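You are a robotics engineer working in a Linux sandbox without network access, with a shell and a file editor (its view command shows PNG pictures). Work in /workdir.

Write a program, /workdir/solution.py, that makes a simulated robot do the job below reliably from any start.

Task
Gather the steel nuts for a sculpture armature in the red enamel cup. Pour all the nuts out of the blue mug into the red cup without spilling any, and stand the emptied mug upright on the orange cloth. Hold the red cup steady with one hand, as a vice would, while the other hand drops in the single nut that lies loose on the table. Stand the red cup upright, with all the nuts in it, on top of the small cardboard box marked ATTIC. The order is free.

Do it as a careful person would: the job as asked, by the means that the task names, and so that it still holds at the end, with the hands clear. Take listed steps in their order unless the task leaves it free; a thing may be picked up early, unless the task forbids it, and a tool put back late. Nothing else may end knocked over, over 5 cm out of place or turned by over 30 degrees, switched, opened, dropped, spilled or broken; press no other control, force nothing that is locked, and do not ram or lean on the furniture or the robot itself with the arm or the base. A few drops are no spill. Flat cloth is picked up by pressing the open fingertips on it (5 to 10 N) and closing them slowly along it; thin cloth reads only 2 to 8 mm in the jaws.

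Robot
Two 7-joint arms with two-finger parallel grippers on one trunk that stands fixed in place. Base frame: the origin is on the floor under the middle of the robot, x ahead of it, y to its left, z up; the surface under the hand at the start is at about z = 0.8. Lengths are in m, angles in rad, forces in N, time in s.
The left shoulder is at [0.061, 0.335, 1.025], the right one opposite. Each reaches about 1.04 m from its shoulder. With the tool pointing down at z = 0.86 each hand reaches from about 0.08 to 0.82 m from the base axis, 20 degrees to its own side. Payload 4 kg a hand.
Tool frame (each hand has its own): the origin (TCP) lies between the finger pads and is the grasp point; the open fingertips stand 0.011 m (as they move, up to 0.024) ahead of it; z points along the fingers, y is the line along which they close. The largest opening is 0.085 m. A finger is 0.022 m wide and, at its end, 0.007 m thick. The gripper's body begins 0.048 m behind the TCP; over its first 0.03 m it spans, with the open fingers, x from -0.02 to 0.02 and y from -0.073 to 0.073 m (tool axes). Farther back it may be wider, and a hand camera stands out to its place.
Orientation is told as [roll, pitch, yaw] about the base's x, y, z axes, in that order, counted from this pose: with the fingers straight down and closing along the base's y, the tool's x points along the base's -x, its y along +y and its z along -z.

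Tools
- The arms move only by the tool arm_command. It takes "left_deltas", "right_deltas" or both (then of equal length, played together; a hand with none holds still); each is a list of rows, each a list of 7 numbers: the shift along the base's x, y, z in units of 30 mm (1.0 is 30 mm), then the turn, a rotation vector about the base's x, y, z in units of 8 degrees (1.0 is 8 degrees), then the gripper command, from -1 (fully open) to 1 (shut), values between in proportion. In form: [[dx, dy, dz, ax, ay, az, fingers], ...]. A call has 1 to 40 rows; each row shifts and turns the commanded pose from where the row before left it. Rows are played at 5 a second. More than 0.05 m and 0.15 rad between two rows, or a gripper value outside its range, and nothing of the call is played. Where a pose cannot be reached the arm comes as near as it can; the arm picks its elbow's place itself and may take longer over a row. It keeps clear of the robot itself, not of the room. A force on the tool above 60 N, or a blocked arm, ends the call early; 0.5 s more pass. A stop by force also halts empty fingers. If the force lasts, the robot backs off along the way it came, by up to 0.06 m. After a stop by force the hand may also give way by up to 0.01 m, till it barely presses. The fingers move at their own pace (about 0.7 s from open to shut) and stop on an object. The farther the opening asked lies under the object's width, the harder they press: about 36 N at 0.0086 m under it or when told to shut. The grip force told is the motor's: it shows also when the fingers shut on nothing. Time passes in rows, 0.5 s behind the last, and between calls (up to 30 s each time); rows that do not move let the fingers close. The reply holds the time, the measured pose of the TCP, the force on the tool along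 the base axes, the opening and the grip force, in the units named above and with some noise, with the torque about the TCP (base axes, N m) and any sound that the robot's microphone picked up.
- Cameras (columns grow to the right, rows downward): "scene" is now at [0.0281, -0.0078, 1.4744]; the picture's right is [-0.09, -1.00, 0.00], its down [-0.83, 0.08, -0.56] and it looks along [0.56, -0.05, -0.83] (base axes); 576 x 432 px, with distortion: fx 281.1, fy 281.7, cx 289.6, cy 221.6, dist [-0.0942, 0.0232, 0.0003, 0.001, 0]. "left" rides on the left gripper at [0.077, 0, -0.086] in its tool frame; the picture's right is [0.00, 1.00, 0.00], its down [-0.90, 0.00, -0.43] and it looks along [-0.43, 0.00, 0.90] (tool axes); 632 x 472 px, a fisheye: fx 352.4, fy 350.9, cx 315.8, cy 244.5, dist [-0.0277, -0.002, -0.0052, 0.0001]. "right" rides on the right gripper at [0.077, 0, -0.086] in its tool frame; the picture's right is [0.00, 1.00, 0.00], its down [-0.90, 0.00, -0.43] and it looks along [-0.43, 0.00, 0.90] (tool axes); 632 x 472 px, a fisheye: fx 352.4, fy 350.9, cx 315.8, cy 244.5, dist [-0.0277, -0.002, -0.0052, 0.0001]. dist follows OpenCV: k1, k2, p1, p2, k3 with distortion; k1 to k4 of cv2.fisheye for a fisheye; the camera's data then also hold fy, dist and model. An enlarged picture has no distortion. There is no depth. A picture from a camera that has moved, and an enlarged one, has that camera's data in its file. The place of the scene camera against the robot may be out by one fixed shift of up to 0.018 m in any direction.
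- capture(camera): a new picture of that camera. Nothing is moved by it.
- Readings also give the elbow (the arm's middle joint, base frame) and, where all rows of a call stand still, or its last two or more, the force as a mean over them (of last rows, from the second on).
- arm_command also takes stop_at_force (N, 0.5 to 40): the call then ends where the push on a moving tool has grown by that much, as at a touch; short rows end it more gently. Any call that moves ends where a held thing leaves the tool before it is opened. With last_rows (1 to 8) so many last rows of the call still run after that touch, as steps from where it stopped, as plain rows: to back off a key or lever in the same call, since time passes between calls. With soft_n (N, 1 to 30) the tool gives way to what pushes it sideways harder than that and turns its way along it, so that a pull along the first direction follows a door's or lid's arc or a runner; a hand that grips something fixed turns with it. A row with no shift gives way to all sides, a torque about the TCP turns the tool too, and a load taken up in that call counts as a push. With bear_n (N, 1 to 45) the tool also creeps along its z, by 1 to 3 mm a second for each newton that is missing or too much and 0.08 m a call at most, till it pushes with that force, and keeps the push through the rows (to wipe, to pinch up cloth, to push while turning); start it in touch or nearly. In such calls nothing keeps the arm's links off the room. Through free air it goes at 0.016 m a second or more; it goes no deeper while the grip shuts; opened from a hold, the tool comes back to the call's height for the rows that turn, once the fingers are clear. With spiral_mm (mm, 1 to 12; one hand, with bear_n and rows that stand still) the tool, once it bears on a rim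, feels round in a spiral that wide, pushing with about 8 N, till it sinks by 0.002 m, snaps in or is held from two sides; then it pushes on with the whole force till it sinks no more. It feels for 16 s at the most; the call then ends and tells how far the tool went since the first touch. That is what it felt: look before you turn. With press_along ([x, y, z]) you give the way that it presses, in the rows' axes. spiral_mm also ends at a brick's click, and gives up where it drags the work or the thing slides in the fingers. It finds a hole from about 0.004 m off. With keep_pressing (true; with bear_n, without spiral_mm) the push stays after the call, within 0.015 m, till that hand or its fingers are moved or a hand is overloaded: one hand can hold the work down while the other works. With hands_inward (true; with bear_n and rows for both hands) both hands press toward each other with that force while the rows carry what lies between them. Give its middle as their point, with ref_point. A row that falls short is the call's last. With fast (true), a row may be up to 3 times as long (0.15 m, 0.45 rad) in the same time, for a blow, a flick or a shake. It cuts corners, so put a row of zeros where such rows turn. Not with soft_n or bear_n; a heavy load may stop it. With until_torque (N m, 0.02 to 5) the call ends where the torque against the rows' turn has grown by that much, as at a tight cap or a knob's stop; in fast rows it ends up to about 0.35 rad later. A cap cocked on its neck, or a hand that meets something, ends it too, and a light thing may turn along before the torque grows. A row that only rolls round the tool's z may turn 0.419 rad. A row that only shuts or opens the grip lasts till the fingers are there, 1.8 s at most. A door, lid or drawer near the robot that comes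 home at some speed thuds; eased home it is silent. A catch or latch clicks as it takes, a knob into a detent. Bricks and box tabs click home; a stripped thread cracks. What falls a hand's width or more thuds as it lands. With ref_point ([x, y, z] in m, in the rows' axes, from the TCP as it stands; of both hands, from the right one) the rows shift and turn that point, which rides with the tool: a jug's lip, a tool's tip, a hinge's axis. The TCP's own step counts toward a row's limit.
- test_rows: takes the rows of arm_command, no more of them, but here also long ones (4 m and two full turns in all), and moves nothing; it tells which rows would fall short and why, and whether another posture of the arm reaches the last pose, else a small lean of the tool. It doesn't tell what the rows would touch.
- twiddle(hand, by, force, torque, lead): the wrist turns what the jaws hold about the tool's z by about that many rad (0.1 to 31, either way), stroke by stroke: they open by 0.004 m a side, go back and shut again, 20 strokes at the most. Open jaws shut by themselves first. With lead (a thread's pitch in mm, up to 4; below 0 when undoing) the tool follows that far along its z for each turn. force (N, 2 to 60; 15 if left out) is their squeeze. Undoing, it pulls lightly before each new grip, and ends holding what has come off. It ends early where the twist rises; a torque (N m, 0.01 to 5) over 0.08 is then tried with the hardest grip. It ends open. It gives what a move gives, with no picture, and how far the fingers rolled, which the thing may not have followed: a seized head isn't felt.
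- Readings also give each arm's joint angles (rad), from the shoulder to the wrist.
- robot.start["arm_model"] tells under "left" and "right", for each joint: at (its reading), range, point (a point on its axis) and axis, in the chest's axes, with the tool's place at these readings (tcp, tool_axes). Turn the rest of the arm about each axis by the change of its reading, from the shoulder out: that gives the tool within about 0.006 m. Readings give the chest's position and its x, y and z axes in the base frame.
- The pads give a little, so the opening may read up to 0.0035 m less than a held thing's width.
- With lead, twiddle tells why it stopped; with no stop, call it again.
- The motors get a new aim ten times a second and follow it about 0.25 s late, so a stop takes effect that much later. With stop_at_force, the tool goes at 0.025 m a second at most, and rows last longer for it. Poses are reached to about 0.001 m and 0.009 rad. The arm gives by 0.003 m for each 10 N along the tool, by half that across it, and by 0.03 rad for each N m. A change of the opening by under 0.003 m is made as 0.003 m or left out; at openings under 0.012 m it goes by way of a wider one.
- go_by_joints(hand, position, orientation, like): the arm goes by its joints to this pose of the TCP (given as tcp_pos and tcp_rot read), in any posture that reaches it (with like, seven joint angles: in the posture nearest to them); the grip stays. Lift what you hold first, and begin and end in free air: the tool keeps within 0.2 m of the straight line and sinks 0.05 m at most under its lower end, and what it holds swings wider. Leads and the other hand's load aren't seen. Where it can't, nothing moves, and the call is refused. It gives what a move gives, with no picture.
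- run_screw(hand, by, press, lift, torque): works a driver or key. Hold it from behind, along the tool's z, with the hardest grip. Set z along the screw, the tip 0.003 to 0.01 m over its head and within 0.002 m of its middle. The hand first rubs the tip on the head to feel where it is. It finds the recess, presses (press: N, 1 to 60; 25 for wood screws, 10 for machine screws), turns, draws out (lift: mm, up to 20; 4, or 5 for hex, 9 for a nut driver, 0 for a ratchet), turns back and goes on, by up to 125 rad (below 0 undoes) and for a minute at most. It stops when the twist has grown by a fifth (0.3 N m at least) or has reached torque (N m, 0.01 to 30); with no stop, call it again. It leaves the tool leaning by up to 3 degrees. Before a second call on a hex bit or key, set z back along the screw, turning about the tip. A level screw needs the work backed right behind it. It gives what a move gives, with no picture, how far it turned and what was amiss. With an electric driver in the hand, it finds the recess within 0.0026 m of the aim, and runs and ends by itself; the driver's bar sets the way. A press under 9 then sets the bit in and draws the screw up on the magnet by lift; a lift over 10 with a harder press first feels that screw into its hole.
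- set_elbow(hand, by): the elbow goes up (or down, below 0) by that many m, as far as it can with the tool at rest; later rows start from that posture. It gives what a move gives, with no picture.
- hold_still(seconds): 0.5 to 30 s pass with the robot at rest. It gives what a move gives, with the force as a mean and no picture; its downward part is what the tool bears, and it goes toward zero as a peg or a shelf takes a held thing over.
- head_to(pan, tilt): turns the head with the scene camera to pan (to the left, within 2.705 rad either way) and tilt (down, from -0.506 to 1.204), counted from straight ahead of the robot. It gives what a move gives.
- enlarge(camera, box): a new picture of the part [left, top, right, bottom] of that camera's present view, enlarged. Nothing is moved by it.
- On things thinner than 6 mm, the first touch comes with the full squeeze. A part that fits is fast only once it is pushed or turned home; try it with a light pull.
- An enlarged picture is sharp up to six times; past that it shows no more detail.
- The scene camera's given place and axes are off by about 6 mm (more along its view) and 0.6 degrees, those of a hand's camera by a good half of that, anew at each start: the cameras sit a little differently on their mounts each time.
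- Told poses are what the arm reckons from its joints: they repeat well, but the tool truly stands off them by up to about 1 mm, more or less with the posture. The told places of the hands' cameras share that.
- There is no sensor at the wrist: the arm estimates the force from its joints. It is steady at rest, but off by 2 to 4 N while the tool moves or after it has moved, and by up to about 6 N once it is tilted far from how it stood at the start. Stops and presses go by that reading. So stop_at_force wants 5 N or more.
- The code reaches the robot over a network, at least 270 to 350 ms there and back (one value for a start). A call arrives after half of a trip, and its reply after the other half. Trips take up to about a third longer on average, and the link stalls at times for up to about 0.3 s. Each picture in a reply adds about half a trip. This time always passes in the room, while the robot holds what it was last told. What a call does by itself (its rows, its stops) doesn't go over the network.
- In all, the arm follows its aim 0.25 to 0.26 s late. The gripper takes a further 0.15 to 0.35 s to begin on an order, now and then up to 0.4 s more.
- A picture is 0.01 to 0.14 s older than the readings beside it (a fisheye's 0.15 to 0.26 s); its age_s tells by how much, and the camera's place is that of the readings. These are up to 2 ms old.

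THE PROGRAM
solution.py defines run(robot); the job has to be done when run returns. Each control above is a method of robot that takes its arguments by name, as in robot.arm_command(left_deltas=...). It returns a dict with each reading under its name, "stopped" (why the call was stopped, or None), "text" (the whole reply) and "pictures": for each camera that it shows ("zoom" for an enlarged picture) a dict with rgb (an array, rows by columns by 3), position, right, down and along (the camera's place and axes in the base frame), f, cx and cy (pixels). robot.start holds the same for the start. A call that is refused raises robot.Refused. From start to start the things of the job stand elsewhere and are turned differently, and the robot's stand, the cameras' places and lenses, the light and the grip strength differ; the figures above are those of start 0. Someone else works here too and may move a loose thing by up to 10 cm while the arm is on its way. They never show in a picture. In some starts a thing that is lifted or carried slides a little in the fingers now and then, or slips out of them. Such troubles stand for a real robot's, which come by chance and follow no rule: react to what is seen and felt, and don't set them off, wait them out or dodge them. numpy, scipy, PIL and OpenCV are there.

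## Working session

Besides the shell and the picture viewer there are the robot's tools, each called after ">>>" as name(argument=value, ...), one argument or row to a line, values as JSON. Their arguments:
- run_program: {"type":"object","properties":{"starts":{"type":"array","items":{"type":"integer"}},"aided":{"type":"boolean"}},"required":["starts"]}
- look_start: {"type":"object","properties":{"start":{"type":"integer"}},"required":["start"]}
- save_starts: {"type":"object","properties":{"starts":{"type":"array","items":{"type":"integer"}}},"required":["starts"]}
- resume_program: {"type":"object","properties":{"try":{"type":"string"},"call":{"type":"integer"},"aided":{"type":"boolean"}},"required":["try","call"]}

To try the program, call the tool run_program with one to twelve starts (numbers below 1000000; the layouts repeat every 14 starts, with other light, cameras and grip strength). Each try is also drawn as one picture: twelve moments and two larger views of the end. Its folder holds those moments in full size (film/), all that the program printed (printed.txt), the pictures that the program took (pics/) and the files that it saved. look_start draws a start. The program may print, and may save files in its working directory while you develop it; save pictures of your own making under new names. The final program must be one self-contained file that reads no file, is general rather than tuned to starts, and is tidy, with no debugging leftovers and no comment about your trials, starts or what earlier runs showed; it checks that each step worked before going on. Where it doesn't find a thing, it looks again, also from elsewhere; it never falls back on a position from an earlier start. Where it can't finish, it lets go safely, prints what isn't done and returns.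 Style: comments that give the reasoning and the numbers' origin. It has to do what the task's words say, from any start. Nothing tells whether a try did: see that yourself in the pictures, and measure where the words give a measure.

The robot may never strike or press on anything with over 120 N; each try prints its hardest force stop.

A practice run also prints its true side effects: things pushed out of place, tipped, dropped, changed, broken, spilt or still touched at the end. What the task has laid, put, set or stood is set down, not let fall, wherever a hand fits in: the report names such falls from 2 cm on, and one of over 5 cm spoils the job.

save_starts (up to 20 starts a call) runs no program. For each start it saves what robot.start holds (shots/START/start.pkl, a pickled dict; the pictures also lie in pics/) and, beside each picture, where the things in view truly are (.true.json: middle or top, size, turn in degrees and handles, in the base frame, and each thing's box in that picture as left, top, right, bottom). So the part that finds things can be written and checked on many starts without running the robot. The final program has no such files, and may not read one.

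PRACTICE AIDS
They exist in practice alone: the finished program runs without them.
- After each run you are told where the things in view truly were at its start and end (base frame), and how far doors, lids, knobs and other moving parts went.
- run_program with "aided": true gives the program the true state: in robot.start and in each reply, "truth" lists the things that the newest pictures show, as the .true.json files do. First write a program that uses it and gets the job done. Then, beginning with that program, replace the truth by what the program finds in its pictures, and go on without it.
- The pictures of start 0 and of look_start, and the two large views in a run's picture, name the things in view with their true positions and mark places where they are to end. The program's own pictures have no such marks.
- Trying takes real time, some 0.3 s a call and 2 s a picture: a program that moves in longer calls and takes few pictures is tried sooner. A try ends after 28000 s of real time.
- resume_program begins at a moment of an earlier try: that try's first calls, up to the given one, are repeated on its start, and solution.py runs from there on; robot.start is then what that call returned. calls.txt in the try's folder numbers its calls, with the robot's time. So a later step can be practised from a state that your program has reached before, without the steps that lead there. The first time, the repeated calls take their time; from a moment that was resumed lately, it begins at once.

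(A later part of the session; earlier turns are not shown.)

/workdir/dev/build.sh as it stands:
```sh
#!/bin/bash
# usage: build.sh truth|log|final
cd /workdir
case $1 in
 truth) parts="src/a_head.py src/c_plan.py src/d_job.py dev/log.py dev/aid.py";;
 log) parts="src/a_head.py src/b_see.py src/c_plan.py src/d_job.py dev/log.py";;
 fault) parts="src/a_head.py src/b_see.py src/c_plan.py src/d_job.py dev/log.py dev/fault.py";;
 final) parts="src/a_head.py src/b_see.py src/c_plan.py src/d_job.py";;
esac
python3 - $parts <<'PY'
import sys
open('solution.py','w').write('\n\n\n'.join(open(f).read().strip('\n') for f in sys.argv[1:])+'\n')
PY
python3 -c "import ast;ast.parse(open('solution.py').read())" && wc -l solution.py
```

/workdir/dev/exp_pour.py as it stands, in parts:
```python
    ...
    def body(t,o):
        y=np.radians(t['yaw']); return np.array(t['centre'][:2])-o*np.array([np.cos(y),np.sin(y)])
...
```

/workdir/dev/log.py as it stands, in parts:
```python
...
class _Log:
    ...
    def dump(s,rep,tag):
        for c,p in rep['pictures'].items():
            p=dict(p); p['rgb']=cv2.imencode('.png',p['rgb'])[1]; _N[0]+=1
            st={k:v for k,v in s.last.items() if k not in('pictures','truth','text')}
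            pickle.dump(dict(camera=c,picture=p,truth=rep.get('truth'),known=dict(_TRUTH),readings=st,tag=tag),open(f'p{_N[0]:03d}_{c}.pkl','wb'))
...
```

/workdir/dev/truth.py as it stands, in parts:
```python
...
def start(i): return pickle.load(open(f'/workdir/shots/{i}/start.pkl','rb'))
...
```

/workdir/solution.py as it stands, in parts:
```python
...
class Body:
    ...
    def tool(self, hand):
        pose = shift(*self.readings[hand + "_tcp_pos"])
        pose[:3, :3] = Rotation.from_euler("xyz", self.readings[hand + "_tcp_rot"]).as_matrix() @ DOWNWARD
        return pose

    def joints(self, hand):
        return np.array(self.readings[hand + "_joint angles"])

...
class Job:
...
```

>>> run_program(
  starts=[112,113,114,115,116,117,118,119,120,121,122,123],
)

```text
start 112: the program ran to its end; ended at 302 s after 138 calls; force stops 0; side effects: none; picture: runs/012_start112/film.png
truly, at the start (base frame, m): mug middle [0.385, -0.032, 0.847], turned 90.0 degrees; enamel mug middle [0.352, 0.095, 0.84], turned -1.0 degrees; steel nut middle [0.385, -0.036, 0.811], turned 90.0 degrees; steel nut middle [0.385, -0.064, 0.811], turned 90.0 degrees; duster middle [0.627, -0.098, 0.801], its own corners [[0.722, -0.185, 0.801], [0.715, -0.008, 0.801], [0.538, -0.014, 0.801], [0.544, -0.19, 0.801]], 100% lying open; steel nut middle [0.48, -0.06, 0.804], turned -118.0 degrees; stored box middle [0.733, 0.099, 0.85], turned 179.0 degrees; cash box key middle [0.535, -0.35, 0.901], turned 90.0 degrees; moisture meter switch middle [0.405, 0.293, 0.833], slid to 0.0 (shut 0.0, open 0.022); moisture meter middle [0.424, 0.252, 0.812], turned -70.0 degrees; cash box lock middle [0.535, -0.35, 0.877], turned to -0.0 degrees (shut 0.0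, open 90.0); stuffed envelope middle [0.405, -0.25, 0.812], turned -90.0 degrees; stuffed envelope middle [0.405, -0.25, 0.804], turned -90.0 degrees; cash box lid middle [0.588, -0.35, 0.878], turned to -0.0 degrees (shut 0.0, open 100.0); cash box middle [0.59, -0.35, 0.83], turned -90.0 degrees; stored box middle [0.685, 0.4, 0.85], turned -90.0 degrees
truly, at the end (base frame, m): mug middle [0.646, -0.109, 0.848], turned -15.0 degrees; enamel mug middle [0.731, 0.112, 0.94], turned 79.0 degrees; duster middle [0.627, -0.098, 0.801], its own corners [[0.722, -0.185, 0.801], [0.715, -0.008, 0.801], [0.538, -0.014, 0.801], [0.544, -0.19, 0.801]], 100% lying open; stored box middle [0.733, 0.099, 0.85], turned 179.0 degrees; cash box key middle [0.535, -0.35, 0.901], turned 90.0 degrees; cash box lid middle [0.588, -0.35, 0.878], turned to -0.0 degrees (shut 0.0, open 100.0); moisture meter switch middle [0.405, 0.293, 0.833], slid to 0.0 (shut 0.0, open 0.022); cash box middle [0.59, -0.35, 0.83], turned -90.0 degrees; moisture meter middle [0.424, 0.252, 0.812], turned -70.0 degrees; stuffed envelope middle [0.405, -0.25, 0.812], turned -90.0 degrees; stored box middle [0.685, 0.4, 0.85], turned -90.0 degrees; stuffed envelope middle [0.405, -0.25, 0.804], turned -90.0 degrees
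truly, parts that move: moisture meter switch slides from 0 (shut) to 22 (open) mm: 0 at the start, 0 to 0 on the way, 0 at the end; cash box lock turns from 0 (shut) to 90 (open) degrees: -0 at the start, -0 to -0 on the way, -0 at the end; cash box lid turns from 0 (shut) to 100 (open) degrees: -0 at the start, -0 to -0 on the way, -0 at the end
All steps are done.

start 113: the program ran to its end; ended at 291 s after 138 calls; force stops 0; side effects: none; picture: runs/012_start113/film.png
truly, at the start (base frame, m): mug middle [0.43, 0.028, 0.847], turned 90.0 degrees; enamel mug middle [0.43, 0.195, 0.84], turned 90.0 degrees; steel nut middle [0.43, 0.024, 0.811], turned 90.0 degrees; steel nut middle [0.43, -0.004, 0.811], turned 90.0 degrees; duster middle [0.727, -0.148, 0.801], its own corners [[0.822, -0.235, 0.801], [0.815, -0.058, 0.801], [0.638, -0.063, 0.801], [0.644, -0.24, 0.801]], 100% lying open; steel nut middle [0.679, 0.027, 0.804], turned -81.0 degrees; stored box middle [0.849, 0.132, 0.85], turned 94.0 degrees; stuffed envelope middle [0.45, -0.19, 0.812], turned -90.0 degrees; moisture meter switch middle [0.45, 0.353, 0.833], slid to 0.0 (shut 0.0, open 0.022); stuffed envelope middle [0.45, -0.19, 0.804], turned -90.0 degrees; moisture meter middle [0.469, 0.312, 0.812], turned -70.0 degrees
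truly, at the end (base frame, m): mug middle [0.763, -0.152, 0.848], turned 0.0 degrees; enamel mug middle [0.856, 0.138, 0.94], turned 47.0 degrees; duster middle [0.727, -0.148, 0.801], its own corners [[0.822, -0.235, 0.801], [0.815, -0.058, 0.801], [0.638, -0.063, 0.801], [0.644, -0.24, 0.801]], 100% lying open; stored box middle [0.849, 0.132, 0.85], turned 94.0 degrees; cash box key middle [0.635, -0.4, 0.901], turned 90.0 degrees; moisture meter switch middle [0.45, 0.353, 0.833], slid to 0.0 (shut 0.0, open 0.022); cash box lock middle [0.635, -0.4, 0.877], turned to -0.0 degrees (shut 0.0, open 90.0); moisture meter middle [0.469, 0.312, 0.812], turned -70.0 degrees; cash box lid middle [0.688, -0.4, 0.878], turned to -0.0 degrees (shut 0.0, open 100.0); stuffed envelope middle [0.45, -0.19, 0.812], turned -90.0 degrees; cash box middle [0.69, -0.4, 0.83], turned -90.0 degrees; stuffed envelope middle [0.45, -0.19, 0.804], turned -90.0 degrees; stored box middle [0.73, 0.46, 0.85], turned -90.0 degrees
truly, parts that move: moisture meter switch slides from 0 (shut) to 22 (open) mm: 0 at the start, 0 to 0 on the way, 0 at the end; cash box lid turns from 0 (shut) to 100 (open) degrees: -0 at the start, -0 to -0 on the way, -0 at the end; cash box lock turns from 0 (shut) to 90 (open) degrees: -0 at the start, -0 to -0 on the way, -0 at the end
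All steps are done.

start 114: the program ran to its end; ended at 442 s after 188 calls; force stops 0; side effects: none; picture: runs/012_start114/film.png
truly, at the start (base frame, m): mug middle [0.413, -0.082, 0.847], turned 90.0 degrees; enamel mug middle [0.279, 0.045, 0.84], turned -71.0 degrees; steel nut middle [0.413, -0.086, 0.811], turned 90.0 degrees; steel nut middle [0.413, -0.114, 0.811], turned 90.0 degrees; duster middle [0.627, -0.148, 0.801], its own corners [[0.722, -0.235, 0.801], [0.715, -0.058, 0.801], [0.538, -0.064, 0.801], [0.544, -0.24, 0.801]], 100% lying open; steel nut middle [0.324, -0.076, 0.804], turned -20.0 degrees; stored box middle [0.721, 0.053, 0.85], turned 169.0 degrees; cash box key middle [0.535, -0.4, 0.901], turned 90.0 degrees; stuffed envelope middle [0.433, -0.3, 0.812], turned -90.0 degrees; stuffed envelope middle [0.433, -0.3, 0.804], turned -90.0 degrees; cash box lock middle [0.535, -0.4, 0.877], turned to -0.0 degrees (shut 0.0, open 90.0); moisture meter switch middle [0.433, 0.243, 0.833], slid to 0.0 (shut 0.0, open 0.022); cash box lid middle [0.588, -0.4, 0.878], turned to -0.0 degrees (shut 0.0, open 100.0); moisture meter middle [0.452, 0.202, 0.812], turned -70.0 degrees; cash box middle [0.59, -0.4, 0.83], turned -90.0 degrees
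truly, at the end (base frame, m): mug middle [0.645, -0.171, 0.848], turned -35.0 degrees; enamel mug middle [0.737, 0.052, 0.94], turned 1.0 degrees; duster middle [0.627, -0.148, 0.801], its own corners [[0.722, -0.235, 0.801], [0.715, -0.058, 0.801], [0.538, -0.064, 0.801], [0.544, -0.24, 0.801]], 100% lying open; stored box middle [0.721, 0.053, 0.85], turned 169.0 degrees; cash box key middle [0.535, -0.4, 0.901], turned 90.0 degrees; cash box lid middle [0.588, -0.4, 0.878], turned to -0.0 degrees (shut 0.0, open 100.0); stuffed envelope middle [0.433, -0.3, 0.812], turned -90.0 degrees; cash box middle [0.59, -0.4, 0.83], turned -90.0 degrees; moisture meter switch middle [0.433, 0.243, 0.833], slid to 0.0 (shut 0.0, open 0.022); stuffed envelope middle [0.433, -0.3, 0.804], turned -90.0 degrees; moisture meter middle [0.452, 0.202, 0.812], turned -70.0 degrees; stored box middle [0.713, 0.35, 0.85], turned -90.0 degrees
truly, parts that move: cash box lock turns from 0 (shut) to 90 (open) degrees: -0 at the start, -0 to -0 on the way, -0 at the end; moisture meter switch slides from 0 (shut) to 22 (open) mm: 0 at the start, 0 to 0 on the way, 0 at the end; cash box lid turns from 0 (shut) to 100 (open) degrees: -0 at the start, -0 to -0 on the way, -0 at the end
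Setback: no way to carry the blue mug
Setback: no way to carry the blue mug
Setback: the blue mug is not where it was
All steps are done.

start 115: the program ran to its end; ended at 296 s after 138 calls; force stops 0; side effects: none; picture: runs/012_start115/film.png
truly, at the start (base frame, m): mug middle [0.451, -0.082, 0.847], turned 90.0 degrees; enamel mug middle [0.532, 0.057, 0.84], turned 1.0 degrees; steel nut middle [0.451, -0.086, 0.811], turned 90.0 degrees; duster middle [0.677, -0.148, 0.801], its own corners [[0.772, -0.235, 0.801], [0.765, -0.058, 0.801], [0.588, -0.063, 0.801], [0.594, -0.24, 0.801]], 100% lying open; steel nut middle [0.577, -0.034, 0.804], turned -50.0 degrees; stored box middle [0.718, 0.101, 0.85], turned 82.0 degrees; moisture meter switch middle [0.471, 0.243, 0.833], slid to 0.0 (shut 0.0, open 0.022); moisture meter middle [0.49, 0.202, 0.812], turned -70.0 degrees; stuffed envelope middle [0.471, -0.3, 0.812], turned -90.0 degrees
truly, at the end (base frame, m): mug middle [0.703, -0.16, 0.848], turned 0.0 degrees; enamel mug middle [0.731, 0.117, 0.94], turned 26.0 degrees; duster middle [0.677, -0.148, 0.801], its own corners [[0.772, -0.235, 0.801], [0.765, -0.058, 0.801], [0.588, -0.063, 0.801], [0.594, -0.24, 0.801]], 100% lying open; stored box middle [0.718, 0.101, 0.85], turned 82.0 degrees; cash box key middle [0.585, -0.4, 0.901], turned 90.0 degrees; cash box lock middle [0.585, -0.4, 0.877], turned to -0.0 degrees (shut 0.0, open 90.0); cash box lid middle [0.638, -0.4, 0.878], turned to -0.0 degrees (shut 0.0, open 100.0); stuffed envelope middle [0.471, -0.3, 0.812], turned -90.0 degrees; moisture meter switch middle [0.471, 0.243, 0.833], slid to 0.0 (shut 0.0, open 0.022); stuffed envelope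 middle [0.471, -0.3, 0.804], turned -90.0 degrees; cash box middle [0.64, -0.4, 0.83], turned -90.0 degrees; moisture meter middle [0.49, 0.202, 0.812], turned -70.0 degrees; stored box middle [0.751, 0.35, 0.85], turned -90.0 degrees
truly, parts that move: moisture meter switch slides from 0 (shut) to 22 (open) mm: 0 at the start, 0 to 0 on the way, 0 at the end; cash box lid turns from 0 (shut) to 100 (open) degrees: -0 at the start, -0 to -0 on the way, -0 at the end; cash box lock turns from 0 (shut) to 90 (open) degrees: -0 at the start, -0 to -0 on the way, -0 at the end
All steps are done.

start 116: the program ran to its end; ended at 314 s after 138 calls; force stops 0; side effects: none; picture: runs/012_start116/film.png
truly, at the start (base frame, m): mug middle [0.328, 0.018, 0.847], turned 90.0 degrees; enamel mug middle [0.328, 0.185, 0.84], turned 90.0 degrees; steel nut middle [0.328, 0.014, 0.811], turned 90.0 degrees; steel nut middle [0.328, -0.014, 0.811], turned 90.0 degrees; duster middle [0.677, -0.048, 0.801], its own corners [[0.772, -0.135, 0.801], [0.765, 0.042, 0.801], [0.588, 0.036, 0.801], [0.594, -0.14, 0.801]], 100% lying open; steel nut middle [0.55, -0.029, 0.804], turned 137.0 degrees; stored box middle [0.571, 0.183, 0.85], turned -59.0 degrees; stuffed envelope middle [0.348, -0.2, 0.812], turned -90.0 degrees; moisture meter switch middle [0.348, 0.343, 0.833], slid to 0.0 (shut 0.0, open 0.022); stuffed envelope middle [0.348, -0.2, 0.804], turned -90.0 degrees; moisture meter middle [0.367, 0.302, 0.812], turned -70.0 degrees; cash box key middle [0.585, -0.3, 0.901], turned 90.0 degrees; stored box middle [0.628, 0.45, 0.85], turned -90.0 degrees; cash box lid middle [0.638, -0.3, 0.878], turned to -0.0 degrees (shut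 0.0, open 100.0)
truly, at the end (base frame, m): mug middle [0.716, -0.078, 0.848], turned -16.0 degrees; enamel mug middle [0.579, 0.203, 0.94], turned 60.0 degrees; duster middle [0.677, -0.048, 0.801], its own corners [[0.771, -0.135, 0.801], [0.765, 0.042, 0.801], [0.588, 0.037, 0.801], [0.594, -0.14, 0.801]], 100% lying open; stored box middle [0.571, 0.183, 0.85], turned -59.0 degrees; cash box key middle [0.585, -0.3, 0.901], turned 90.0 degrees; cash box lock middle [0.585, -0.3, 0.877], turned to -0.0 degrees (shut 0.0, open 90.0); moisture meter switch middle [0.348, 0.343, 0.833], slid to 0.0 (shut 0.0, open 0.022); stored box middle [0.628, 0.45, 0.85], turned -90.0 degrees; cash box lid middle [0.638, -0.3, 0.878], turned to -0.0 degrees (shut 0.0, open 100.0); moisture meter middle [0.367, 0.302, 0.812], turned -70.0 degrees; cash box middle [0.64, -0.3, 0.83], turned -90.0 degrees; stuffed envelope middle [0.348, -0.2, 0.812], turned -90.0 degrees; stuffed envelope middle [0.348, -0.2, 0.804], turned -90.0 degrees
truly, parts that move: moisture meter switch slides from 0 (shut) to 22 (open) mm: 0 at the start, 0 to 0 on the way, 0 at the end; cash box lid turns from 0 (shut) to 100 (open) degrees: -0 at the start, -0 to -0 on the way, -0 at the end; cash box lock turns from 0 (shut) to 90 (open) degrees: -0 at the start, -0 to -0 on the way, -0 at the end
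All steps are done.

start 117: the program ran to its end; ended at 355 s after 165 calls; force stops 0; side effects: none; picture: runs/012_start117/film.png
truly, at the start (base frame, m): mug middle [0.443, -0.082, 0.847], turned 90.0 degrees; enamel mug middle [0.366, 0.115, 0.84], turned 110.0 degrees; steel nut middle [0.443, -0.086, 0.811], turned 90.0 degrees; steel nut middle [0.443, -0.114, 0.811], turned 90.0 degrees; duster middle [0.677, -0.148, 0.801], its own corners [[0.772, -0.235, 0.801], [0.765, -0.058, 0.801], [0.588, -0.064, 0.801], [0.594, -0.24, 0.801]], 100% lying open; steel nut middle [0.526, 0.022, 0.804], turned 116.0 degrees; stored box middle [0.802, 0.114, 0.85], turned -92.0 degrees; stuffed envelope middle [0.463, -0.3, 0.812], turned -90.0 degrees; stuffed envelope middle [0.463, -0.3, 0.804], turned -90.0 degrees; cash box key middle [0.585, -0.4, 0.901], turned 90.0 degrees; cash box lock middle [0.585, -0.4, 0.877], turned to -0.0 degrees (shut 0.0, open 90.0); cash box lid middle [0.638, -0.4, 0.878], turned to -0.0 degrees (shut 0.0, open 100.0); moisture meter switch middle [0.463, 0.243, 0.833], slid to 0.0 (shut 0.0, open 0.022); moisture meter middle [0.482, 0.202, 0.812], turned -70.0 degrees
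truly, at the end (base frame, m): mug middle [0.71, -0.143, 0.848], turned 16.0 degrees; enamel mug middle [0.798, 0.127, 0.94], turned 92.0 degrees; duster middle [0.677, -0.148, 0.801], its own corners [[0.772, -0.235, 0.801], [0.765, -0.058, 0.801], [0.588, -0.064, 0.801], [0.594, -0.24, 0.801]], 100% lying open; stored box middle [0.802, 0.114, 0.85], turned -92.0 degrees; cash box key middle [0.585, -0.4, 0.901], turned 90.0 degrees; cash box lock middle [0.585, -0.4, 0.877], turned to -0.0 degrees (shut 0.0, open 90.0); cash box lid middle [0.638, -0.4, 0.878], turned to -0.0 degrees (shut 0.0, open 100.0); stuffed envelope middle [0.463, -0.3, 0.812], turned -90.0 degrees; moisture meter switch middle [0.463, 0.243, 0.833], slid to 0.0 (shut 0.0, open 0.022); stuffed envelope middle [0.463, -0.3, 0.804], turned -90.0 degrees; cash box middle [0.64, -0.4, 0.83], turned -90.0 degrees; moisture meter middle [0.482, 0.202, 0.812], turned -70.0 degrees; stored box middle [0.743, 0.35, 0.85], turned -90.0 degrees
truly, parts that move: cash box lock turns from 0 (shut) to 90 (open) degrees: -0 at the start, -0 to -0 on the way, -0 at the end; cash box lid turns from 0 (shut) to 100 (open) degrees: -0 at the start, -0 to -0 on the way, -0 at the end; moisture meter switch slides from 0 (shut) to 22 (open) mm: 0 at the start, 0 to 0 on the way, 0 at the end
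Setback: the right hand did not get there: stopped in row 10 (right hand): the held thing left the tool; the commanded pose is now the measured one
All steps are done.

start 118: the program ran to its end; ended at 303 s after 138 calls; force stops 0; side effects: none; picture: runs/012_start118/film.png
truly, at the start (base frame, m): mug middle [0.395, -0.032, 0.847], turned 90.0 degrees; enamel mug middle [0.442, 0.119, 0.84], turned -4.0 degrees; steel nut middle [0.395, -0.036, 0.811], turned 90.0 degrees; steel nut middle [0.395, -0.064, 0.811], turned 90.0 degrees; duster middle [0.627, -0.098, 0.801], its own corners [[0.722, -0.185, 0.801], [0.715, -0.008, 0.801], [0.538, -0.014, 0.801], [0.544, -0.19, 0.801]], 100% lying open; steel nut middle [0.531, 0.038, 0.804], turned -18.0 degrees; stored box middle [0.728, 0.141, 0.85], turned -111.0 degrees; moisture meter switch middle [0.415, 0.293, 0.833], slid to 0.0 (shut 0.0, open 0.022); moisture meter middle [0.434, 0.252, 0.812], turned -70.0 degrees; stuffed envelope middle [0.415, -0.25, 0.812], turned -90.0 degrees; cash box key middle [0.535, -0.35, 0.901], turned 90.0 degrees; stuffed envelope middle [0.415, -0.25, 0.804], turned -90.0 degrees; cash box lock middle [0.535, -0.35, 0.877], turned to -0.0 degrees (shut 0.0, open 90.0)
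truly, at the end (base frame, m): mug middle [0.652, -0.121, 0.848], turned -15.0 degrees; enamel mug middle [0.733, 0.154, 0.94], turned 59.0 degrees; duster middle [0.627, -0.098, 0.801], its own corners [[0.722, -0.185, 0.801], [0.715, -0.008, 0.801], [0.538, -0.013, 0.801], [0.544, -0.19, 0.801]], 100% lying open; stored box middle [0.728, 0.141, 0.85], turned -111.0 degrees; cash box key middle [0.535, -0.35, 0.901], turned 90.0 degrees; cash box lid middle [0.588, -0.35, 0.878], turned to -0.0 degrees (shut 0.0, open 100.0); moisture meter switch middle [0.415, 0.293, 0.833], slid to 0.0 (shut 0.0, open 0.022); cash box middle [0.59, -0.35, 0.83], turned -90.0 degrees; moisture meter middle [0.434, 0.252, 0.812], turned -70.0 degrees; stuffed envelope middle [0.415, -0.25, 0.812], turned -90.0 degrees; stuffed envelope middle [0.415, -0.25, 0.804], turned -90.0 degrees; stored box middle [0.695, 0.4, 0.85], turned -90.0 degrees
truly, parts that move: moisture meter switch slides from 0 (shut) to 22 (open) mm: 0 at the start, 0 to 0 on the way, 0 at the end; cash box lock turns from 0 (shut) to 90 (open) degrees: -0 at the start, -0 to -0 on the way, -0 at the end; cash box lid turns from 0 (shut) to 100 (open) degrees: -0 at the start, -0 to -0 on the way, -0 at the end
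All steps are done.

start 119: the program ran to its end; ended at 338 s after 161 calls; force stops 0; side effects: none; picture: runs/012_start119/film.png
truly, at the start (base frame, m): mug middle [0.43, -0.032, 0.847], turned 90.0 degrees; enamel mug middle [0.574, 0.079, 0.84], turned 71.0 degrees; steel nut middle [0.43, -0.036, 0.811], turned 90.0 degrees; steel nut middle [0.43, -0.064, 0.811], turned 90.0 degrees; duster middle [0.677, -0.098, 0.801], its own corners [[0.772, -0.185, 0.801], [0.765, -0.008, 0.801], [0.588, -0.014, 0.801], [0.594, -0.19, 0.801]], 100% lying open; steel nut middle [0.323, -0.035, 0.804], turned -163.0 degrees; stored box middle [0.76, 0.148, 0.85], turned -79.0 degrees; stuffed envelope middle [0.45, -0.25, 0.812], turned -90.0 degrees; stuffed envelope middle [0.45, -0.25, 0.804], turned -90.0 degrees; moisture meter switch middle [0.45, 0.293, 0.833], slid to 0.0 (shut 0.0, open 0.022); cash box key middle [0.585, -0.35, 0.901], turned 90.0 degrees; moisture meter middle [0.469, 0.252, 0.812], turned -70.0 degrees
truly, at the end (base frame, m): mug middle [0.709, -0.104, 0.848], turned 10.0 degrees; enamel mug middle [0.768, 0.159, 0.94], turned 55.0 degrees; duster middle [0.677, -0.098, 0.801], its own corners [[0.772, -0.185, 0.801], [0.765, -0.008, 0.801], [0.588, -0.014, 0.801], [0.594, -0.19, 0.801]], 100% lying open; stored box middle [0.76, 0.148, 0.85], turned -79.0 degrees; cash box key middle [0.585, -0.35, 0.901], turned 90.0 degrees; cash box lock middle [0.585, -0.35, 0.877], turned to -0.0 degrees (shut 0.0, open 90.0); moisture meter switch middle [0.45, 0.293, 0.833], slid to 0.0 (shut 0.0, open 0.022); cash box lid middle [0.638, -0.35, 0.878], turned to -0.0 degrees (shut 0.0, open 100.0); moisture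 meter middle [0.469, 0.252, 0.812], turned -70.0 degrees; stuffed envelope middle [0.45, -0.25, 0.812], turned -90.0 degrees; stuffed envelope middle [0.45, -0.25, 0.804], turned -90.0 degrees; cash box middle [0.64, -0.35, 0.83], turned -90.0 degrees; stored box middle [0.73, 0.4, 0.85], turned -90.0 degrees
truly, parts that move: moisture meter switch slides from 0 (shut) to 22 (open) mm: 0 at the start, 0 to 0 on the way, 0 at the end; cash box lid turns from 0 (shut) to 100 (open) degrees: -0 at the start, -0 to -0 on the way, -0 at the end; cash box lock turns from 0 (shut) to 90 (open) degrees: -0 at the start, -0 to -0 on the way, -0 at the end
Setback: the right hand did not get there: stopped in row 1 (right hand): the held thing left the tool; the commanded pose is now the measured one
All steps are done.

start 120: the program ran to its end; ended at 310 s after 138 calls; force stops 0; side effects: none; picture: runs/012_start120/film.png
truly, at the start (base frame, m): mug middle [0.428, -0.032, 0.847], turned 90.0 degrees; enamel mug middle [0.318, 0.052, 0.84], turned 95.0 degrees; steel nut middle [0.428, -0.036, 0.811], turned 90.0 degrees; steel nut middle [0.428, -0.064, 0.811], turned 90.0 degrees; duster middle [0.677, -0.098, 0.801], its own corners [[0.772, -0.185, 0.801], [0.765, -0.008, 0.801], [0.588, -0.014, 0.801], [0.594, -0.19, 0.801]], 100% lying open; steel nut middle [0.601, 0.103, 0.804], turned -170.0 degrees; stored box middle [0.728, 0.14, 0.85], turned -90.0 degrees; moisture meter switch middle [0.448, 0.293, 0.833], slid to 0.0 (shut 0.0, open 0.022); moisture meter middle [0.467, 0.252, 0.812], turned -70.0 degrees; stuffed envelope middle [0.448, -0.25, 0.812], turned -90.0 degrees; stuffed envelope middle [0.448, -0.25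, 0.804], turned -90.0 degrees; cash box key middle [0.585, -0.35, 0.901], turned 90.0 degrees
truly, at the end (base frame, m): mug middle [0.697, -0.123, 0.848], turned -32.0 degrees; enamel mug middle [0.716, 0.145, 0.94], turned -173.0 degrees; duster middle [0.677, -0.098, 0.801], its own corners [[0.772, -0.185, 0.801], [0.765, -0.008, 0.801], [0.588, -0.014, 0.801], [0.594, -0.19, 0.801]], 100% lying open; stored box middle [0.728, 0.14, 0.85], turned -90.0 degrees; cash box key middle [0.585, -0.35, 0.901], turned 90.0 degrees; cash box lock middle [0.585, -0.35, 0.877], turned to -0.0 degrees (shut 0.0, open 90.0); moisture meter switch middle [0.448, 0.293, 0.833], slid to 0.0 (shut 0.0, open 0.022); cash box lid middle [0.638, -0.35, 0.878], turned to -0.0 degrees (shut 0.0, open 100.0); moisture meter middle [0.467, 0.252, 0.812], turned -70.0 degrees; stuffed envelope middle [0.448, -0.25, 0.812], turned -90.0 degrees; stuffed envelope middle [0.448, -0.25, 0.804], turned -90.0 degrees; cash box middle [0.64, -0.35, 0.83], turned -90.0 degrees; stored box middle [0.728, 0.4, 0.85], turned -90.0 degrees
truly, parts that move: moisture meter switch slides from 0 (shut) to 22 (open) mm: 0 at the start, 0 to 0 on the way, 0 at the end; cash box lid turns from 0 (shut) to 100 (open) degrees: -0 at the start, -0 to -0 on the way, -0 at the end; cash box lock turns from 0 (shut) to 90 (open) degrees: -0 at the start, -0 to -0 on the way, -0 at the end
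All steps are done.

start 121: the program ran to its end; ended at 306 s after 138 calls; force stops 0; side effects: none; picture: runs/012_start121/film.png
truly, at the start (base frame, m): mug middle [0.457, -0.032, 0.847], turned 90.0 degrees; enamel mug middle [0.353, 0.176, 0.84], turned -28.0 degrees; steel nut middle [0.457, -0.036, 0.811], turned 90.0 degrees; steel nut middle [0.457, -0.064, 0.811], turned 90.0 degrees; duster middle [0.677, -0.098, 0.801], its own corners [[0.772, -0.185, 0.801], [0.765, -0.008, 0.801], [0.588, -0.013, 0.801], [0.594, -0.19, 0.801]], 100% lying open; steel nut middle [0.594, 0.01, 0.804], turned -35.0 degrees; stored box middle [0.774, 0.127, 0.85], turned 88.0 degrees; stuffed envelope middle [0.477, -0.25, 0.812], turned -90.0 degrees; stuffed envelope middle [0.477, -0.25, 0.804], turned -90.0 degrees; cash box key middle [0.585, -0.35, 0.901], turned 90.0 degrees; moisture meter switch middle [0.477, 0.293, 0.833], slid to 0.0 (shut 0.0, open 0.022)
truly, at the end (base frame, m): mug middle [0.701, -0.105, 0.848], turned 0.0 degrees; enamel mug middle [0.785, 0.139, 0.94], turned 44.0 degrees; duster middle [0.677, -0.098, 0.801], its own corners [[0.772, -0.185, 0.801], [0.765, -0.008, 0.801], [0.588, -0.013, 0.801], [0.594, -0.19, 0.801]], 100% lying open; stored box middle [0.774, 0.127, 0.85], turned 88.0 degrees; cash box key middle [0.585, -0.35, 0.901], turned 90.0 degrees; cash box lock middle [0.585, -0.35, 0.877], turned to -0.0 degrees (shut 0.0, open 90.0); cash box lid middle [0.638, -0.35, 0.878], turned to -0.0 degrees (shut 0.0, open 100.0); moisture meter switch middle [0.477, 0.293, 0.833], slid to 0.0 (shut 0.0, open 0.022); moisture meter middle [0.496, 0.252, 0.812], turned -70.0 degrees; stuffed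 envelope middle [0.477, -0.25, 0.812], turned -90.0 degrees; stuffed envelope middle [0.477, -0.25, 0.804], turned -90.0 degrees; cash box middle [0.64, -0.35, 0.83], turned -90.0 degrees; stored box middle [0.757, 0.4, 0.85], turned -90.0 degrees
truly, parts that move: moisture meter switch slides from 0 (shut) to 22 (open) mm: 0 at the start, 0 to 0 on the way, 0 at the end; cash box lid turns from 0 (shut) to 100 (open) degrees: -0 at the start, -0 to -0 on the way, -0 at the end; cash box lock turns from 0 (shut) to 90 (open) degrees: -0 at the start, -0 to -0 on the way, -0 at the end
All steps are done.

start 122: the program ran to its end; ended at 322 s after 139 calls; force stops 0; side effects: none; picture: runs/012_start122/film.png
truly, at the start (base frame, m): mug middle [0.322, -0.032, 0.847], turned 90.0 degrees; enamel mug middle [0.322, 0.135, 0.84], turned 90.0 degrees; steel nut middle [0.322, -0.036, 0.811], turned 90.0 degrees; steel nut middle [0.322, -0.064, 0.811], turned 90.0 degrees; duster middle [0.677, -0.098, 0.801], its own corners [[0.772, -0.185, 0.801], [0.765, -0.008, 0.801], [0.588, -0.014, 0.801], [0.594, -0.19, 0.801]], 100% lying open; steel nut middle [0.537, -0.091, 0.804], turned 131.0 degrees; stored box middle [0.681, 0.121, 0.85], turned -77.0 degrees; stuffed envelope middle [0.342, -0.25, 0.812], turned -90.0 degrees; moisture meter switch middle [0.342, 0.293, 0.833], slid to 0.0 (shut 0.0, open 0.022); stuffed envelope middle [0.342, -0.25, 0.804], turned -90.0 degrees; moisture meter middle [0.361, 0.252, 0.812], turned -70.0 degrees; cash box key middle [0.585, -0.35, 0.901], turned 90.0 degrees
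truly, at the end (base frame, m): mug middle [0.692, -0.11, 0.848], turned -13.0 degrees; enamel mug middle [0.668, 0.13, 0.94], turned 144.0 degrees; duster middle [0.676, -0.099, 0.801], its own corners [[0.771, -0.185, 0.801], [0.764, -0.009, 0.801], [0.587, -0.014, 0.801], [0.594, -0.191, 0.801]], 100% lying open; stored box middle [0.681, 0.121, 0.85], turned -77.0 degrees; cash box key middle [0.585, -0.35, 0.901], turned 90.0 degrees; cash box lock middle [0.585, -0.35, 0.877], turned to -0.0 degrees (shut 0.0, open 90.0); cash box lid middle [0.638, -0.35, 0.878], turned to -0.0 degrees (shut 0.0, open 100.0); stored box middle [0.622, 0.4, 0.85], turned -90.0 degrees; moisture meter switch middle [0.342, 0.293, 0.833], slid to 0.0 (shut 0.0, open 0.022); moisture meter middle [0.361, 0.252, 0.812], turned -70.0 degrees; cash box middle [0.64, -0.35, 0.83], turned -90.0 degrees; stuffed envelope middle [0.342, -0.25, 0.812], turned -90.0 degrees; stuffed envelope middle [0.342, -0.25, 0.804], turned -90.0 degrees
truly, parts that move: moisture meter switch slides from 0 (shut) to 22 (open) mm: 0 at the start, 0 to 0 on the way, 0 at the end; cash box lid turns from 0 (shut) to 100 (open) degrees: -0 at the start, -0 to -0 on the way, -0 at the end; cash box lock turns from 0 (shut) to 90 (open) degrees: -0 at the start, -0 to -0 on the way, -0 at the end
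All steps are done.

start 123: the program ran to its end; ended at 312 s after 138 calls; force stops 0; side effects: none; picture: runs/012_start123/film.png
truly, at the start (base frame, m): mug middle [0.401, -0.032, 0.847], turned 90.0 degrees; enamel mug middle [0.456, 0.093, 0.84], turned -11.0 degrees; steel nut middle [0.401, -0.036, 0.811], turned 90.0 degrees; steel nut middle [0.401, -0.064, 0.811], turned 90.0 degrees; duster middle [0.727, -0.098, 0.801], its own corners [[0.822, -0.185, 0.801], [0.815, -0.008, 0.801], [0.638, -0.014, 0.801], [0.644, -0.19, 0.801]], 100% lying open; steel nut middle [0.566, 0.082, 0.804], turned -123.0 degrees; stored box middle [0.769, 0.155, 0.85], turned 100.0 degrees; moisture meter switch middle [0.421, 0.293, 0.833], slid to 0.0 (shut 0.0, open 0.022); moisture meter middle [0.44, 0.252, 0.812], turned -70.0 degrees; stuffed envelope middle [0.421, -0.25, 0.812], turned -90.0 degrees; stuffed envelope middle [0.421, -0.25, 0.804], turned -90.0 degrees
truly, at the end (base frame, m): mug middle [0.752, -0.093, 0.848], turned 0.0 degrees; enamel mug middle [0.778, 0.16, 0.94], turned 43.0 degrees; duster middle [0.727, -0.098, 0.801], its own corners [[0.822, -0.185, 0.801], [0.815, -0.008, 0.801], [0.638, -0.014, 0.801], [0.644, -0.19, 0.801]], 100% lying open; stored box middle [0.769, 0.155, 0.85], turned 99.0 degrees; cash box key middle [0.635, -0.35, 0.901], turned 90.0 degrees; cash box lock middle [0.635, -0.35, 0.877], turned to -0.0 degrees (shut 0.0, open 90.0); moisture meter switch middle [0.421, 0.293, 0.833], slid to 0.0 (shut 0.0, open 0.022); moisture meter middle [0.44, 0.252, 0.812], turned -70.0 degrees; cash box lid middle [0.688, -0.35, 0.878], turned to -0.0 degrees (shut 0.0, open 100.0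); stuffed envelope middle [0.421, -0.25, 0.812], turned -90.0 degrees; stuffed envelope middle [0.421, -0.25, 0.804], turned -90.0 degrees; stored box middle [0.701, 0.4, 0.85], turned -90.0 degrees; cash box middle [0.69, -0.35, 0.83], turned -90.0 degrees
truly, parts that move: moisture meter switch slides from 0 (shut) to 22 (open) mm: 0 at the start, 0 to 0 on the way, 0 at the end; cash box lid turns from 0 (shut) to 100 (open) degrees: -0 at the start, -0 to -0 on the way, -0 at the end; cash box lock turns from 0 (shut) to 90 (open) degrees: -0 at the start, -0 to -0 on the way, -0 at the end
All steps are done.
```

View /workdir/runs/012_start114/film.png

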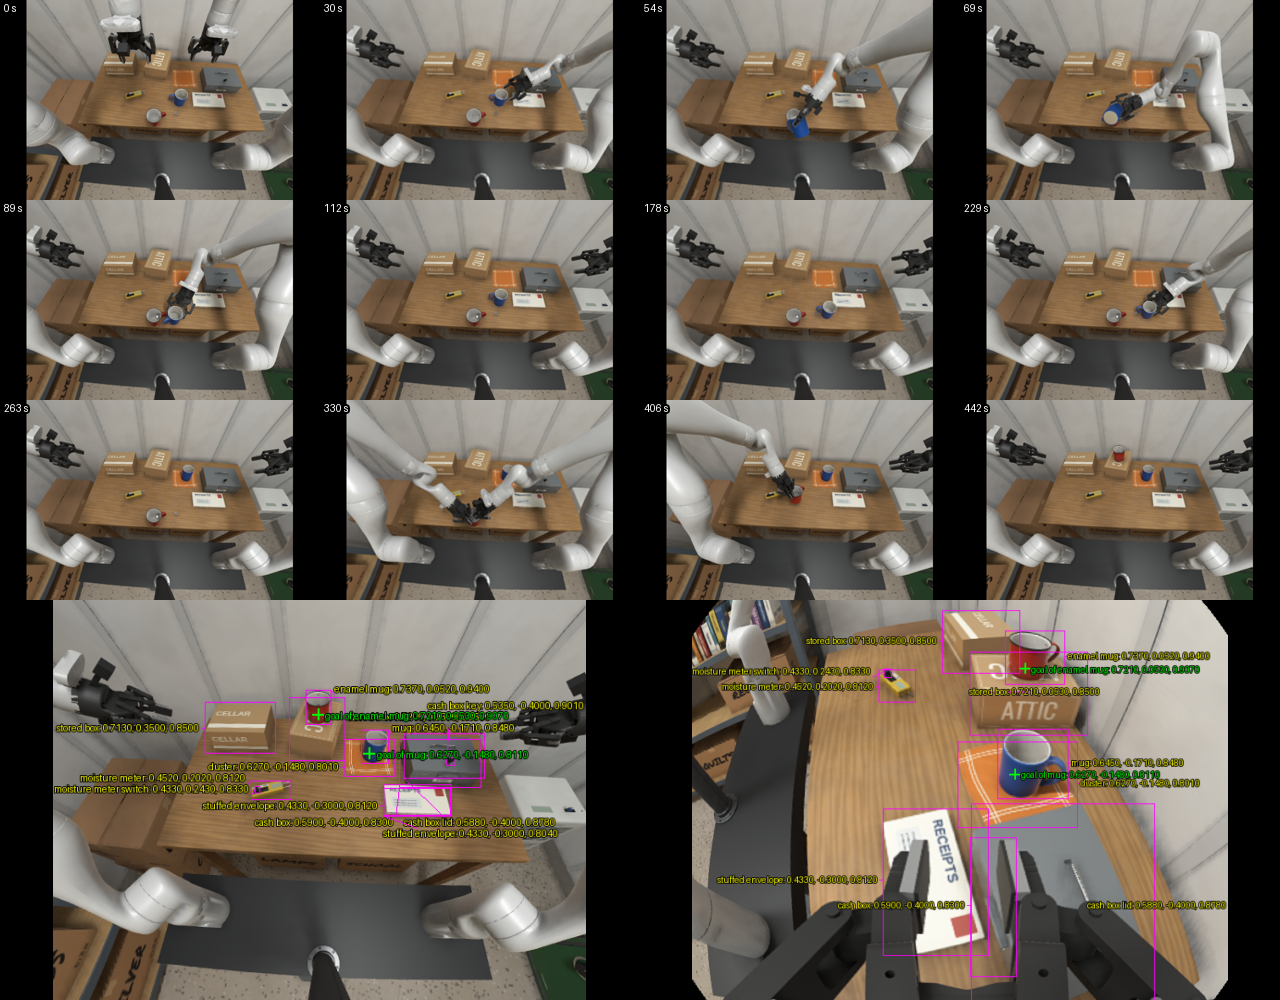

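```bash
cd /workdir && OMP_NUM_THREADS=1 python3 dev/inside.py 'runs/012*'; for s in 114 117 119; do echo $s; awk '{printf "%s:%s:%s ", $1,$2,substr($4,1,4)} END{print ""}' runs/012_start$s/calls.txt | cut -c1-1500; done
```

```text
114
1:5.0:go_b 2:8.8:go_b 3:9.2:capt 4:9.9:capt 5:10.7:capt 6:24.7:go_b 7:25.1:capt 8:25.6:capt 9:27.8:arm_ 10:28.1:capt 11:28.7:capt 12:30.5:arm_ 13:30.8:capt 14:31.4:capt 15:34.5:arm_ 16:36.6:arm_ 17:37.1:capt 18:37.7:capt 19:38.5:capt 20:39.1:capt 21:39.7:capt 22:43.6:test 23:46.7:arm_ 24:47.1:capt 25:47.6:capt 26:48.2:capt 27:53.9:arm_ 28:54.3:capt 29:54.9:capt 30:55.5:capt 31:61.9:arm_ 32:62.2:capt 33:62.8:capt 34:63.4:capt 35:67.0:arm_ 36:68.7:hold 37:76.6:arm_ 38:76.9:capt 39:79.8:capt 40:80.3:capt 41:80.9:capt 42:87.2:hold 43:87.6:capt 44:88.2:capt 45:88.8:capt 46:93.8:hold 47:97.3:arm_ 48:104.0:arm_ 49:105.5:arm_ 50:106.9:arm_ 51:108.6:arm_ 52:111.5:go_b 53:111.8:capt 54:112.4:capt 55:113.0:capt 56:137.7:go_b 57:138.1:capt 58:138.6:capt 59:140.6:arm_ 60:141.0:capt 61:141.6:capt 62:143.9:hold 63:145.4:arm_ 64:146.9:arm_ 65:149.1:go_b 66:149.4:capt 67:150.0:capt 68:150.6:capt 69:168.2:go_b 70:168.5:capt 71:178.2:go_b 72:193.0:go_b 73:193.4:capt 74:200.5:go_b 75:214.0:go_b 76:214.4:capt 77:214.9:capt 78:216.9:arm_ 79:217.3:capt 80:217.8:capt 81:219.7:arm_ 82:220.1:capt 83:220.6:capt 84:223.7:arm_ 85:225.8:arm_ 86:226.2:capt 87:226.8:capt 88:227.5:capt 89:228.1:capt 90:228.7:capt 91:231.1:test 92:237.0:arm_ 93:237.4:capt 94:237.9:capt 95:238.5:capt 96:242.0:arm_ 97:242.3:capt 98:242.9:capt 99:243.5:capt 100:246.5:arm_ 101:249.6:arm_ 102:251.1:arm_ 103:252.5:arm_ 104:255.4:arm_ 105:262.3:go_b 106:262.6:capt 107:263.2:capt 108:263.8:capt 109:274.4:arm_ 110:279.2:go_b 111:279.6
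117
1:4.6:go_b 2:8.4:go_b 3:8.8:capt 4:9.4:capt 5:10.2:capt 6:36.4:go_b 7:36.8:capt 8:37.4:capt 9:39.4:arm_ 10:39.8:capt 11:40.5:capt 12:42.4:arm_ 13:42.9:capt 14:43.5:capt 15:46.6:arm_ 16:48.7:arm_ 17:49.1:capt 18:49.7:capt 19:50.5:capt 20:51.1:capt 21:51.7:capt 22:54.2:test 23:57.0:arm_ 24:58.9:hold 25:60.6:arm_ 26:62.0:arm_ 27:63.5:arm_ 28:66.8:go_b 29:67.2:capt 30:67.9:capt 31:68.5:capt 32:80.8:arm_ 33:83.6:go_b 34:84.0:capt 35:84.6:capt 36:86.9:arm_ 37:87.3:capt 38:87.9:capt 39:89.8:arm_ 40:90.2:capt 41:90.7:capt 42:93.8:arm_ 43:96.0:arm_ 44:96.4:capt 45:97.0:capt 46:97.7:capt 47:98.3:capt 48:98.9:capt 49:101.4:test 50:104.1:arm_ 51:104.5:capt 52:105.1:capt 53:105.7:capt 54:111.3:arm_ 55:111.7:capt 56:112.3:capt 57:112.8:capt 58:117.7:arm_ 59:118.2:capt 60:118.9:capt 61:119.5:capt 62:123.4:arm_ 63:125.1:hold 64:133.0:arm_ 65:133.4:capt 66:135.9:capt 67:136.4:capt 68:137.0:capt 69:140.2:test 70:145.8:arm_ 71:146.2:capt 72:146.7:capt 73:147.3:capt 74:151.7:arm_ 75:152.3:capt 76:152.9:capt 77:153.5:capt 78:158.8:arm_ 79:162.0:arm_ 80:163.5:arm_ 81:165.2:arm_ 82:166.9:arm_ 83:174.3:go_b 84:174.7:capt 85:175.3:capt 86:175.9:capt 87:185.8:arm_ 88:196.6:go_b 89:197.0:capt 90:199.0:arm_ 91:199.4:capt 92:201.1:arm_ 93:201.4:capt 94:204.4:arm_ 95:206.1:arm_ 96:207.5:arm_ 97:208.0:capt 98:208.6:capt 99:209.2:capt 100:213.4:test 101:218.5:arm_ 102:220.2:arm_ 103:230.0:go_b 104:230.4:capt 105:231.0:capt 106:232.9:arm_ 107:233.3:capt 108:233.8:capt 109:235.7:arm_ 110:236.1:capt 111:236.7:
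119
1:4.8:go_b 2:9.9:go_b 3:10.2:capt 4:10.8:capt 5:11.8:capt 6:41.5:go_b 7:41.9:capt 8:42.4:capt 9:44.5:arm_ 10:44.9:capt 11:45.4:capt 12:47.2:arm_ 13:47.6:capt 14:48.1:capt 15:51.1:arm_ 16:53.2:arm_ 17:53.6:capt 18:54.1:capt 19:54.7:capt 20:55.2:capt 21:55.7:capt 22:57.6:test 23:59.9:arm_ 24:60.2:capt 25:60.7:capt 26:61.2:capt 27:66.6:arm_ 28:66.9:capt 29:67.4:capt 30:67.9:capt 31:72.8:arm_ 32:73.2:capt 33:73.6:capt 34:74.2:capt 35:77.9:arm_ 36:79.5:hold 37:87.6:arm_ 38:87.9:capt 39:89.2:capt 40:89.7:capt 41:90.2:capt 42:93.5:test 43:98.0:arm_ 44:98.4:capt 45:98.9:capt 46:99.3:capt 47:103.0:arm_ 48:103.4:capt 49:103.9:capt 50:104.4:capt 51:107.2:arm_ 52:110.2:arm_ 53:111.5:arm_ 54:112.9:arm_ 55:114.8:arm_ 56:121.0:go_b 57:121.3:capt 58:121.8:capt 59:122.4:capt 60:133.2:arm_ 61:144.6:go_b 62:144.9:capt 63:146.8:arm_ 64:147.2:capt 65:148.8:arm_ 66:149.2:capt 67:152.0:arm_ 68:153.7:arm_ 69:155.1:arm_ 70:155.4:capt 71:156.0:capt 72:156.5:capt 73:164.7:test 74:165.6:arm_ 75:167.4:hold 76:168.8:arm_ 77:170.2:arm_ 78:172.0:arm_ 79:177.0:go_b 80:177.3:capt 81:177.8:capt 82:178.3:capt 83:187.6:arm_ 84:192.6:go_b 85:192.9:capt 86:194.8:arm_ 87:195.1:capt 88:196.8:arm_ 89:197.1:capt 90:199.9:arm_ 91:201.5:arm_ 92:202.9:arm_ 93:203.3:capt 94:203.9:capt 95:204.4:capt 96:209.4:test 97:214.6:arm_ 98:216.6:arm_ 99:227.4:go_b 100:227.8:capt 101:228.3:capt 102:230.1:arm_ 103:230.3:capt 104:230.8:capt 105:232.7:arm_ 106:233.0:capt 107:233.5:capt 108:236.6:arm_ 109:238.2:arm_ 110:238.5:capt 111:23
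```

View /workdir/dev/m.png

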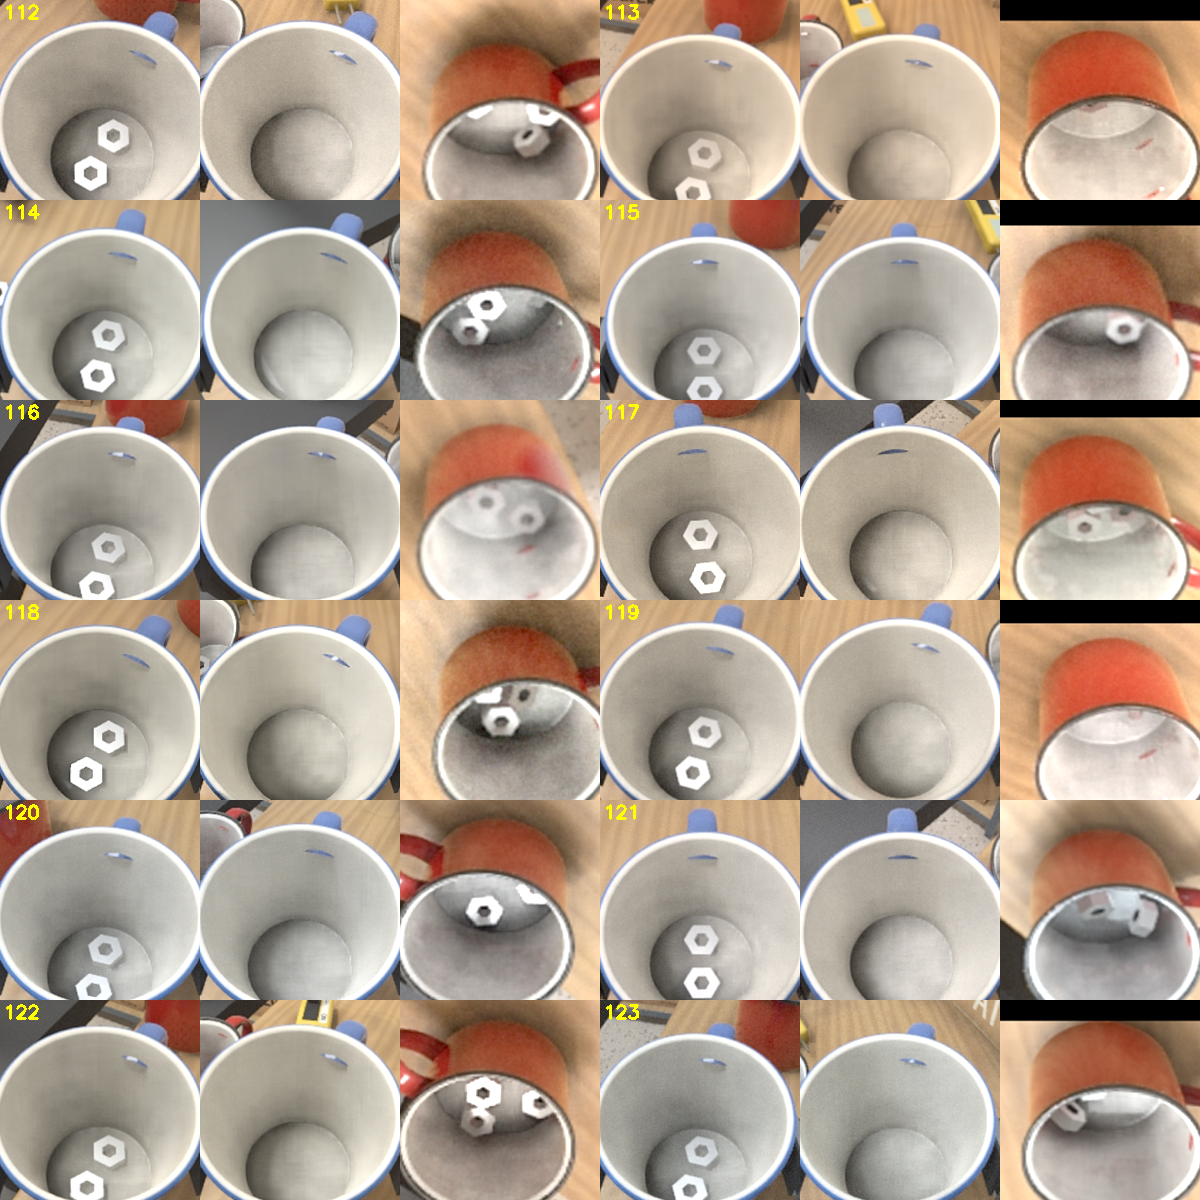

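```bash
cd /workdir && cp solution.py dev/final_012.py && cat >> dev/log.py <<'E'
_route=Job.route; _RN=[0]
def _r(self,planner,what,*a):
    _RN[0]+=1; L=self.load; r=self.room
    pickle.dump(dict(what=what,args=a,hand=L.hand,kind=L.kind.name,grip=L.grip,tool=self.body.tool(L.hand),joints=self.body.joints(L.hand),table=r.table,cloth=r.cloth,boxes=r.boxes,clutter=r.clutter,
        vessels={k.name:(v.foot,v.handle) for k,v in r.vessels.items()},model=self.body.robot.start['arm_model'],chest=self.body.robot.start['chest position']),open(f'route{_RN[0]}.pk','wb'))
    return _route(self,planner,what,*a)
Job.route=_r
E
dev/build.sh log
```

```text
1581 solution.py
```

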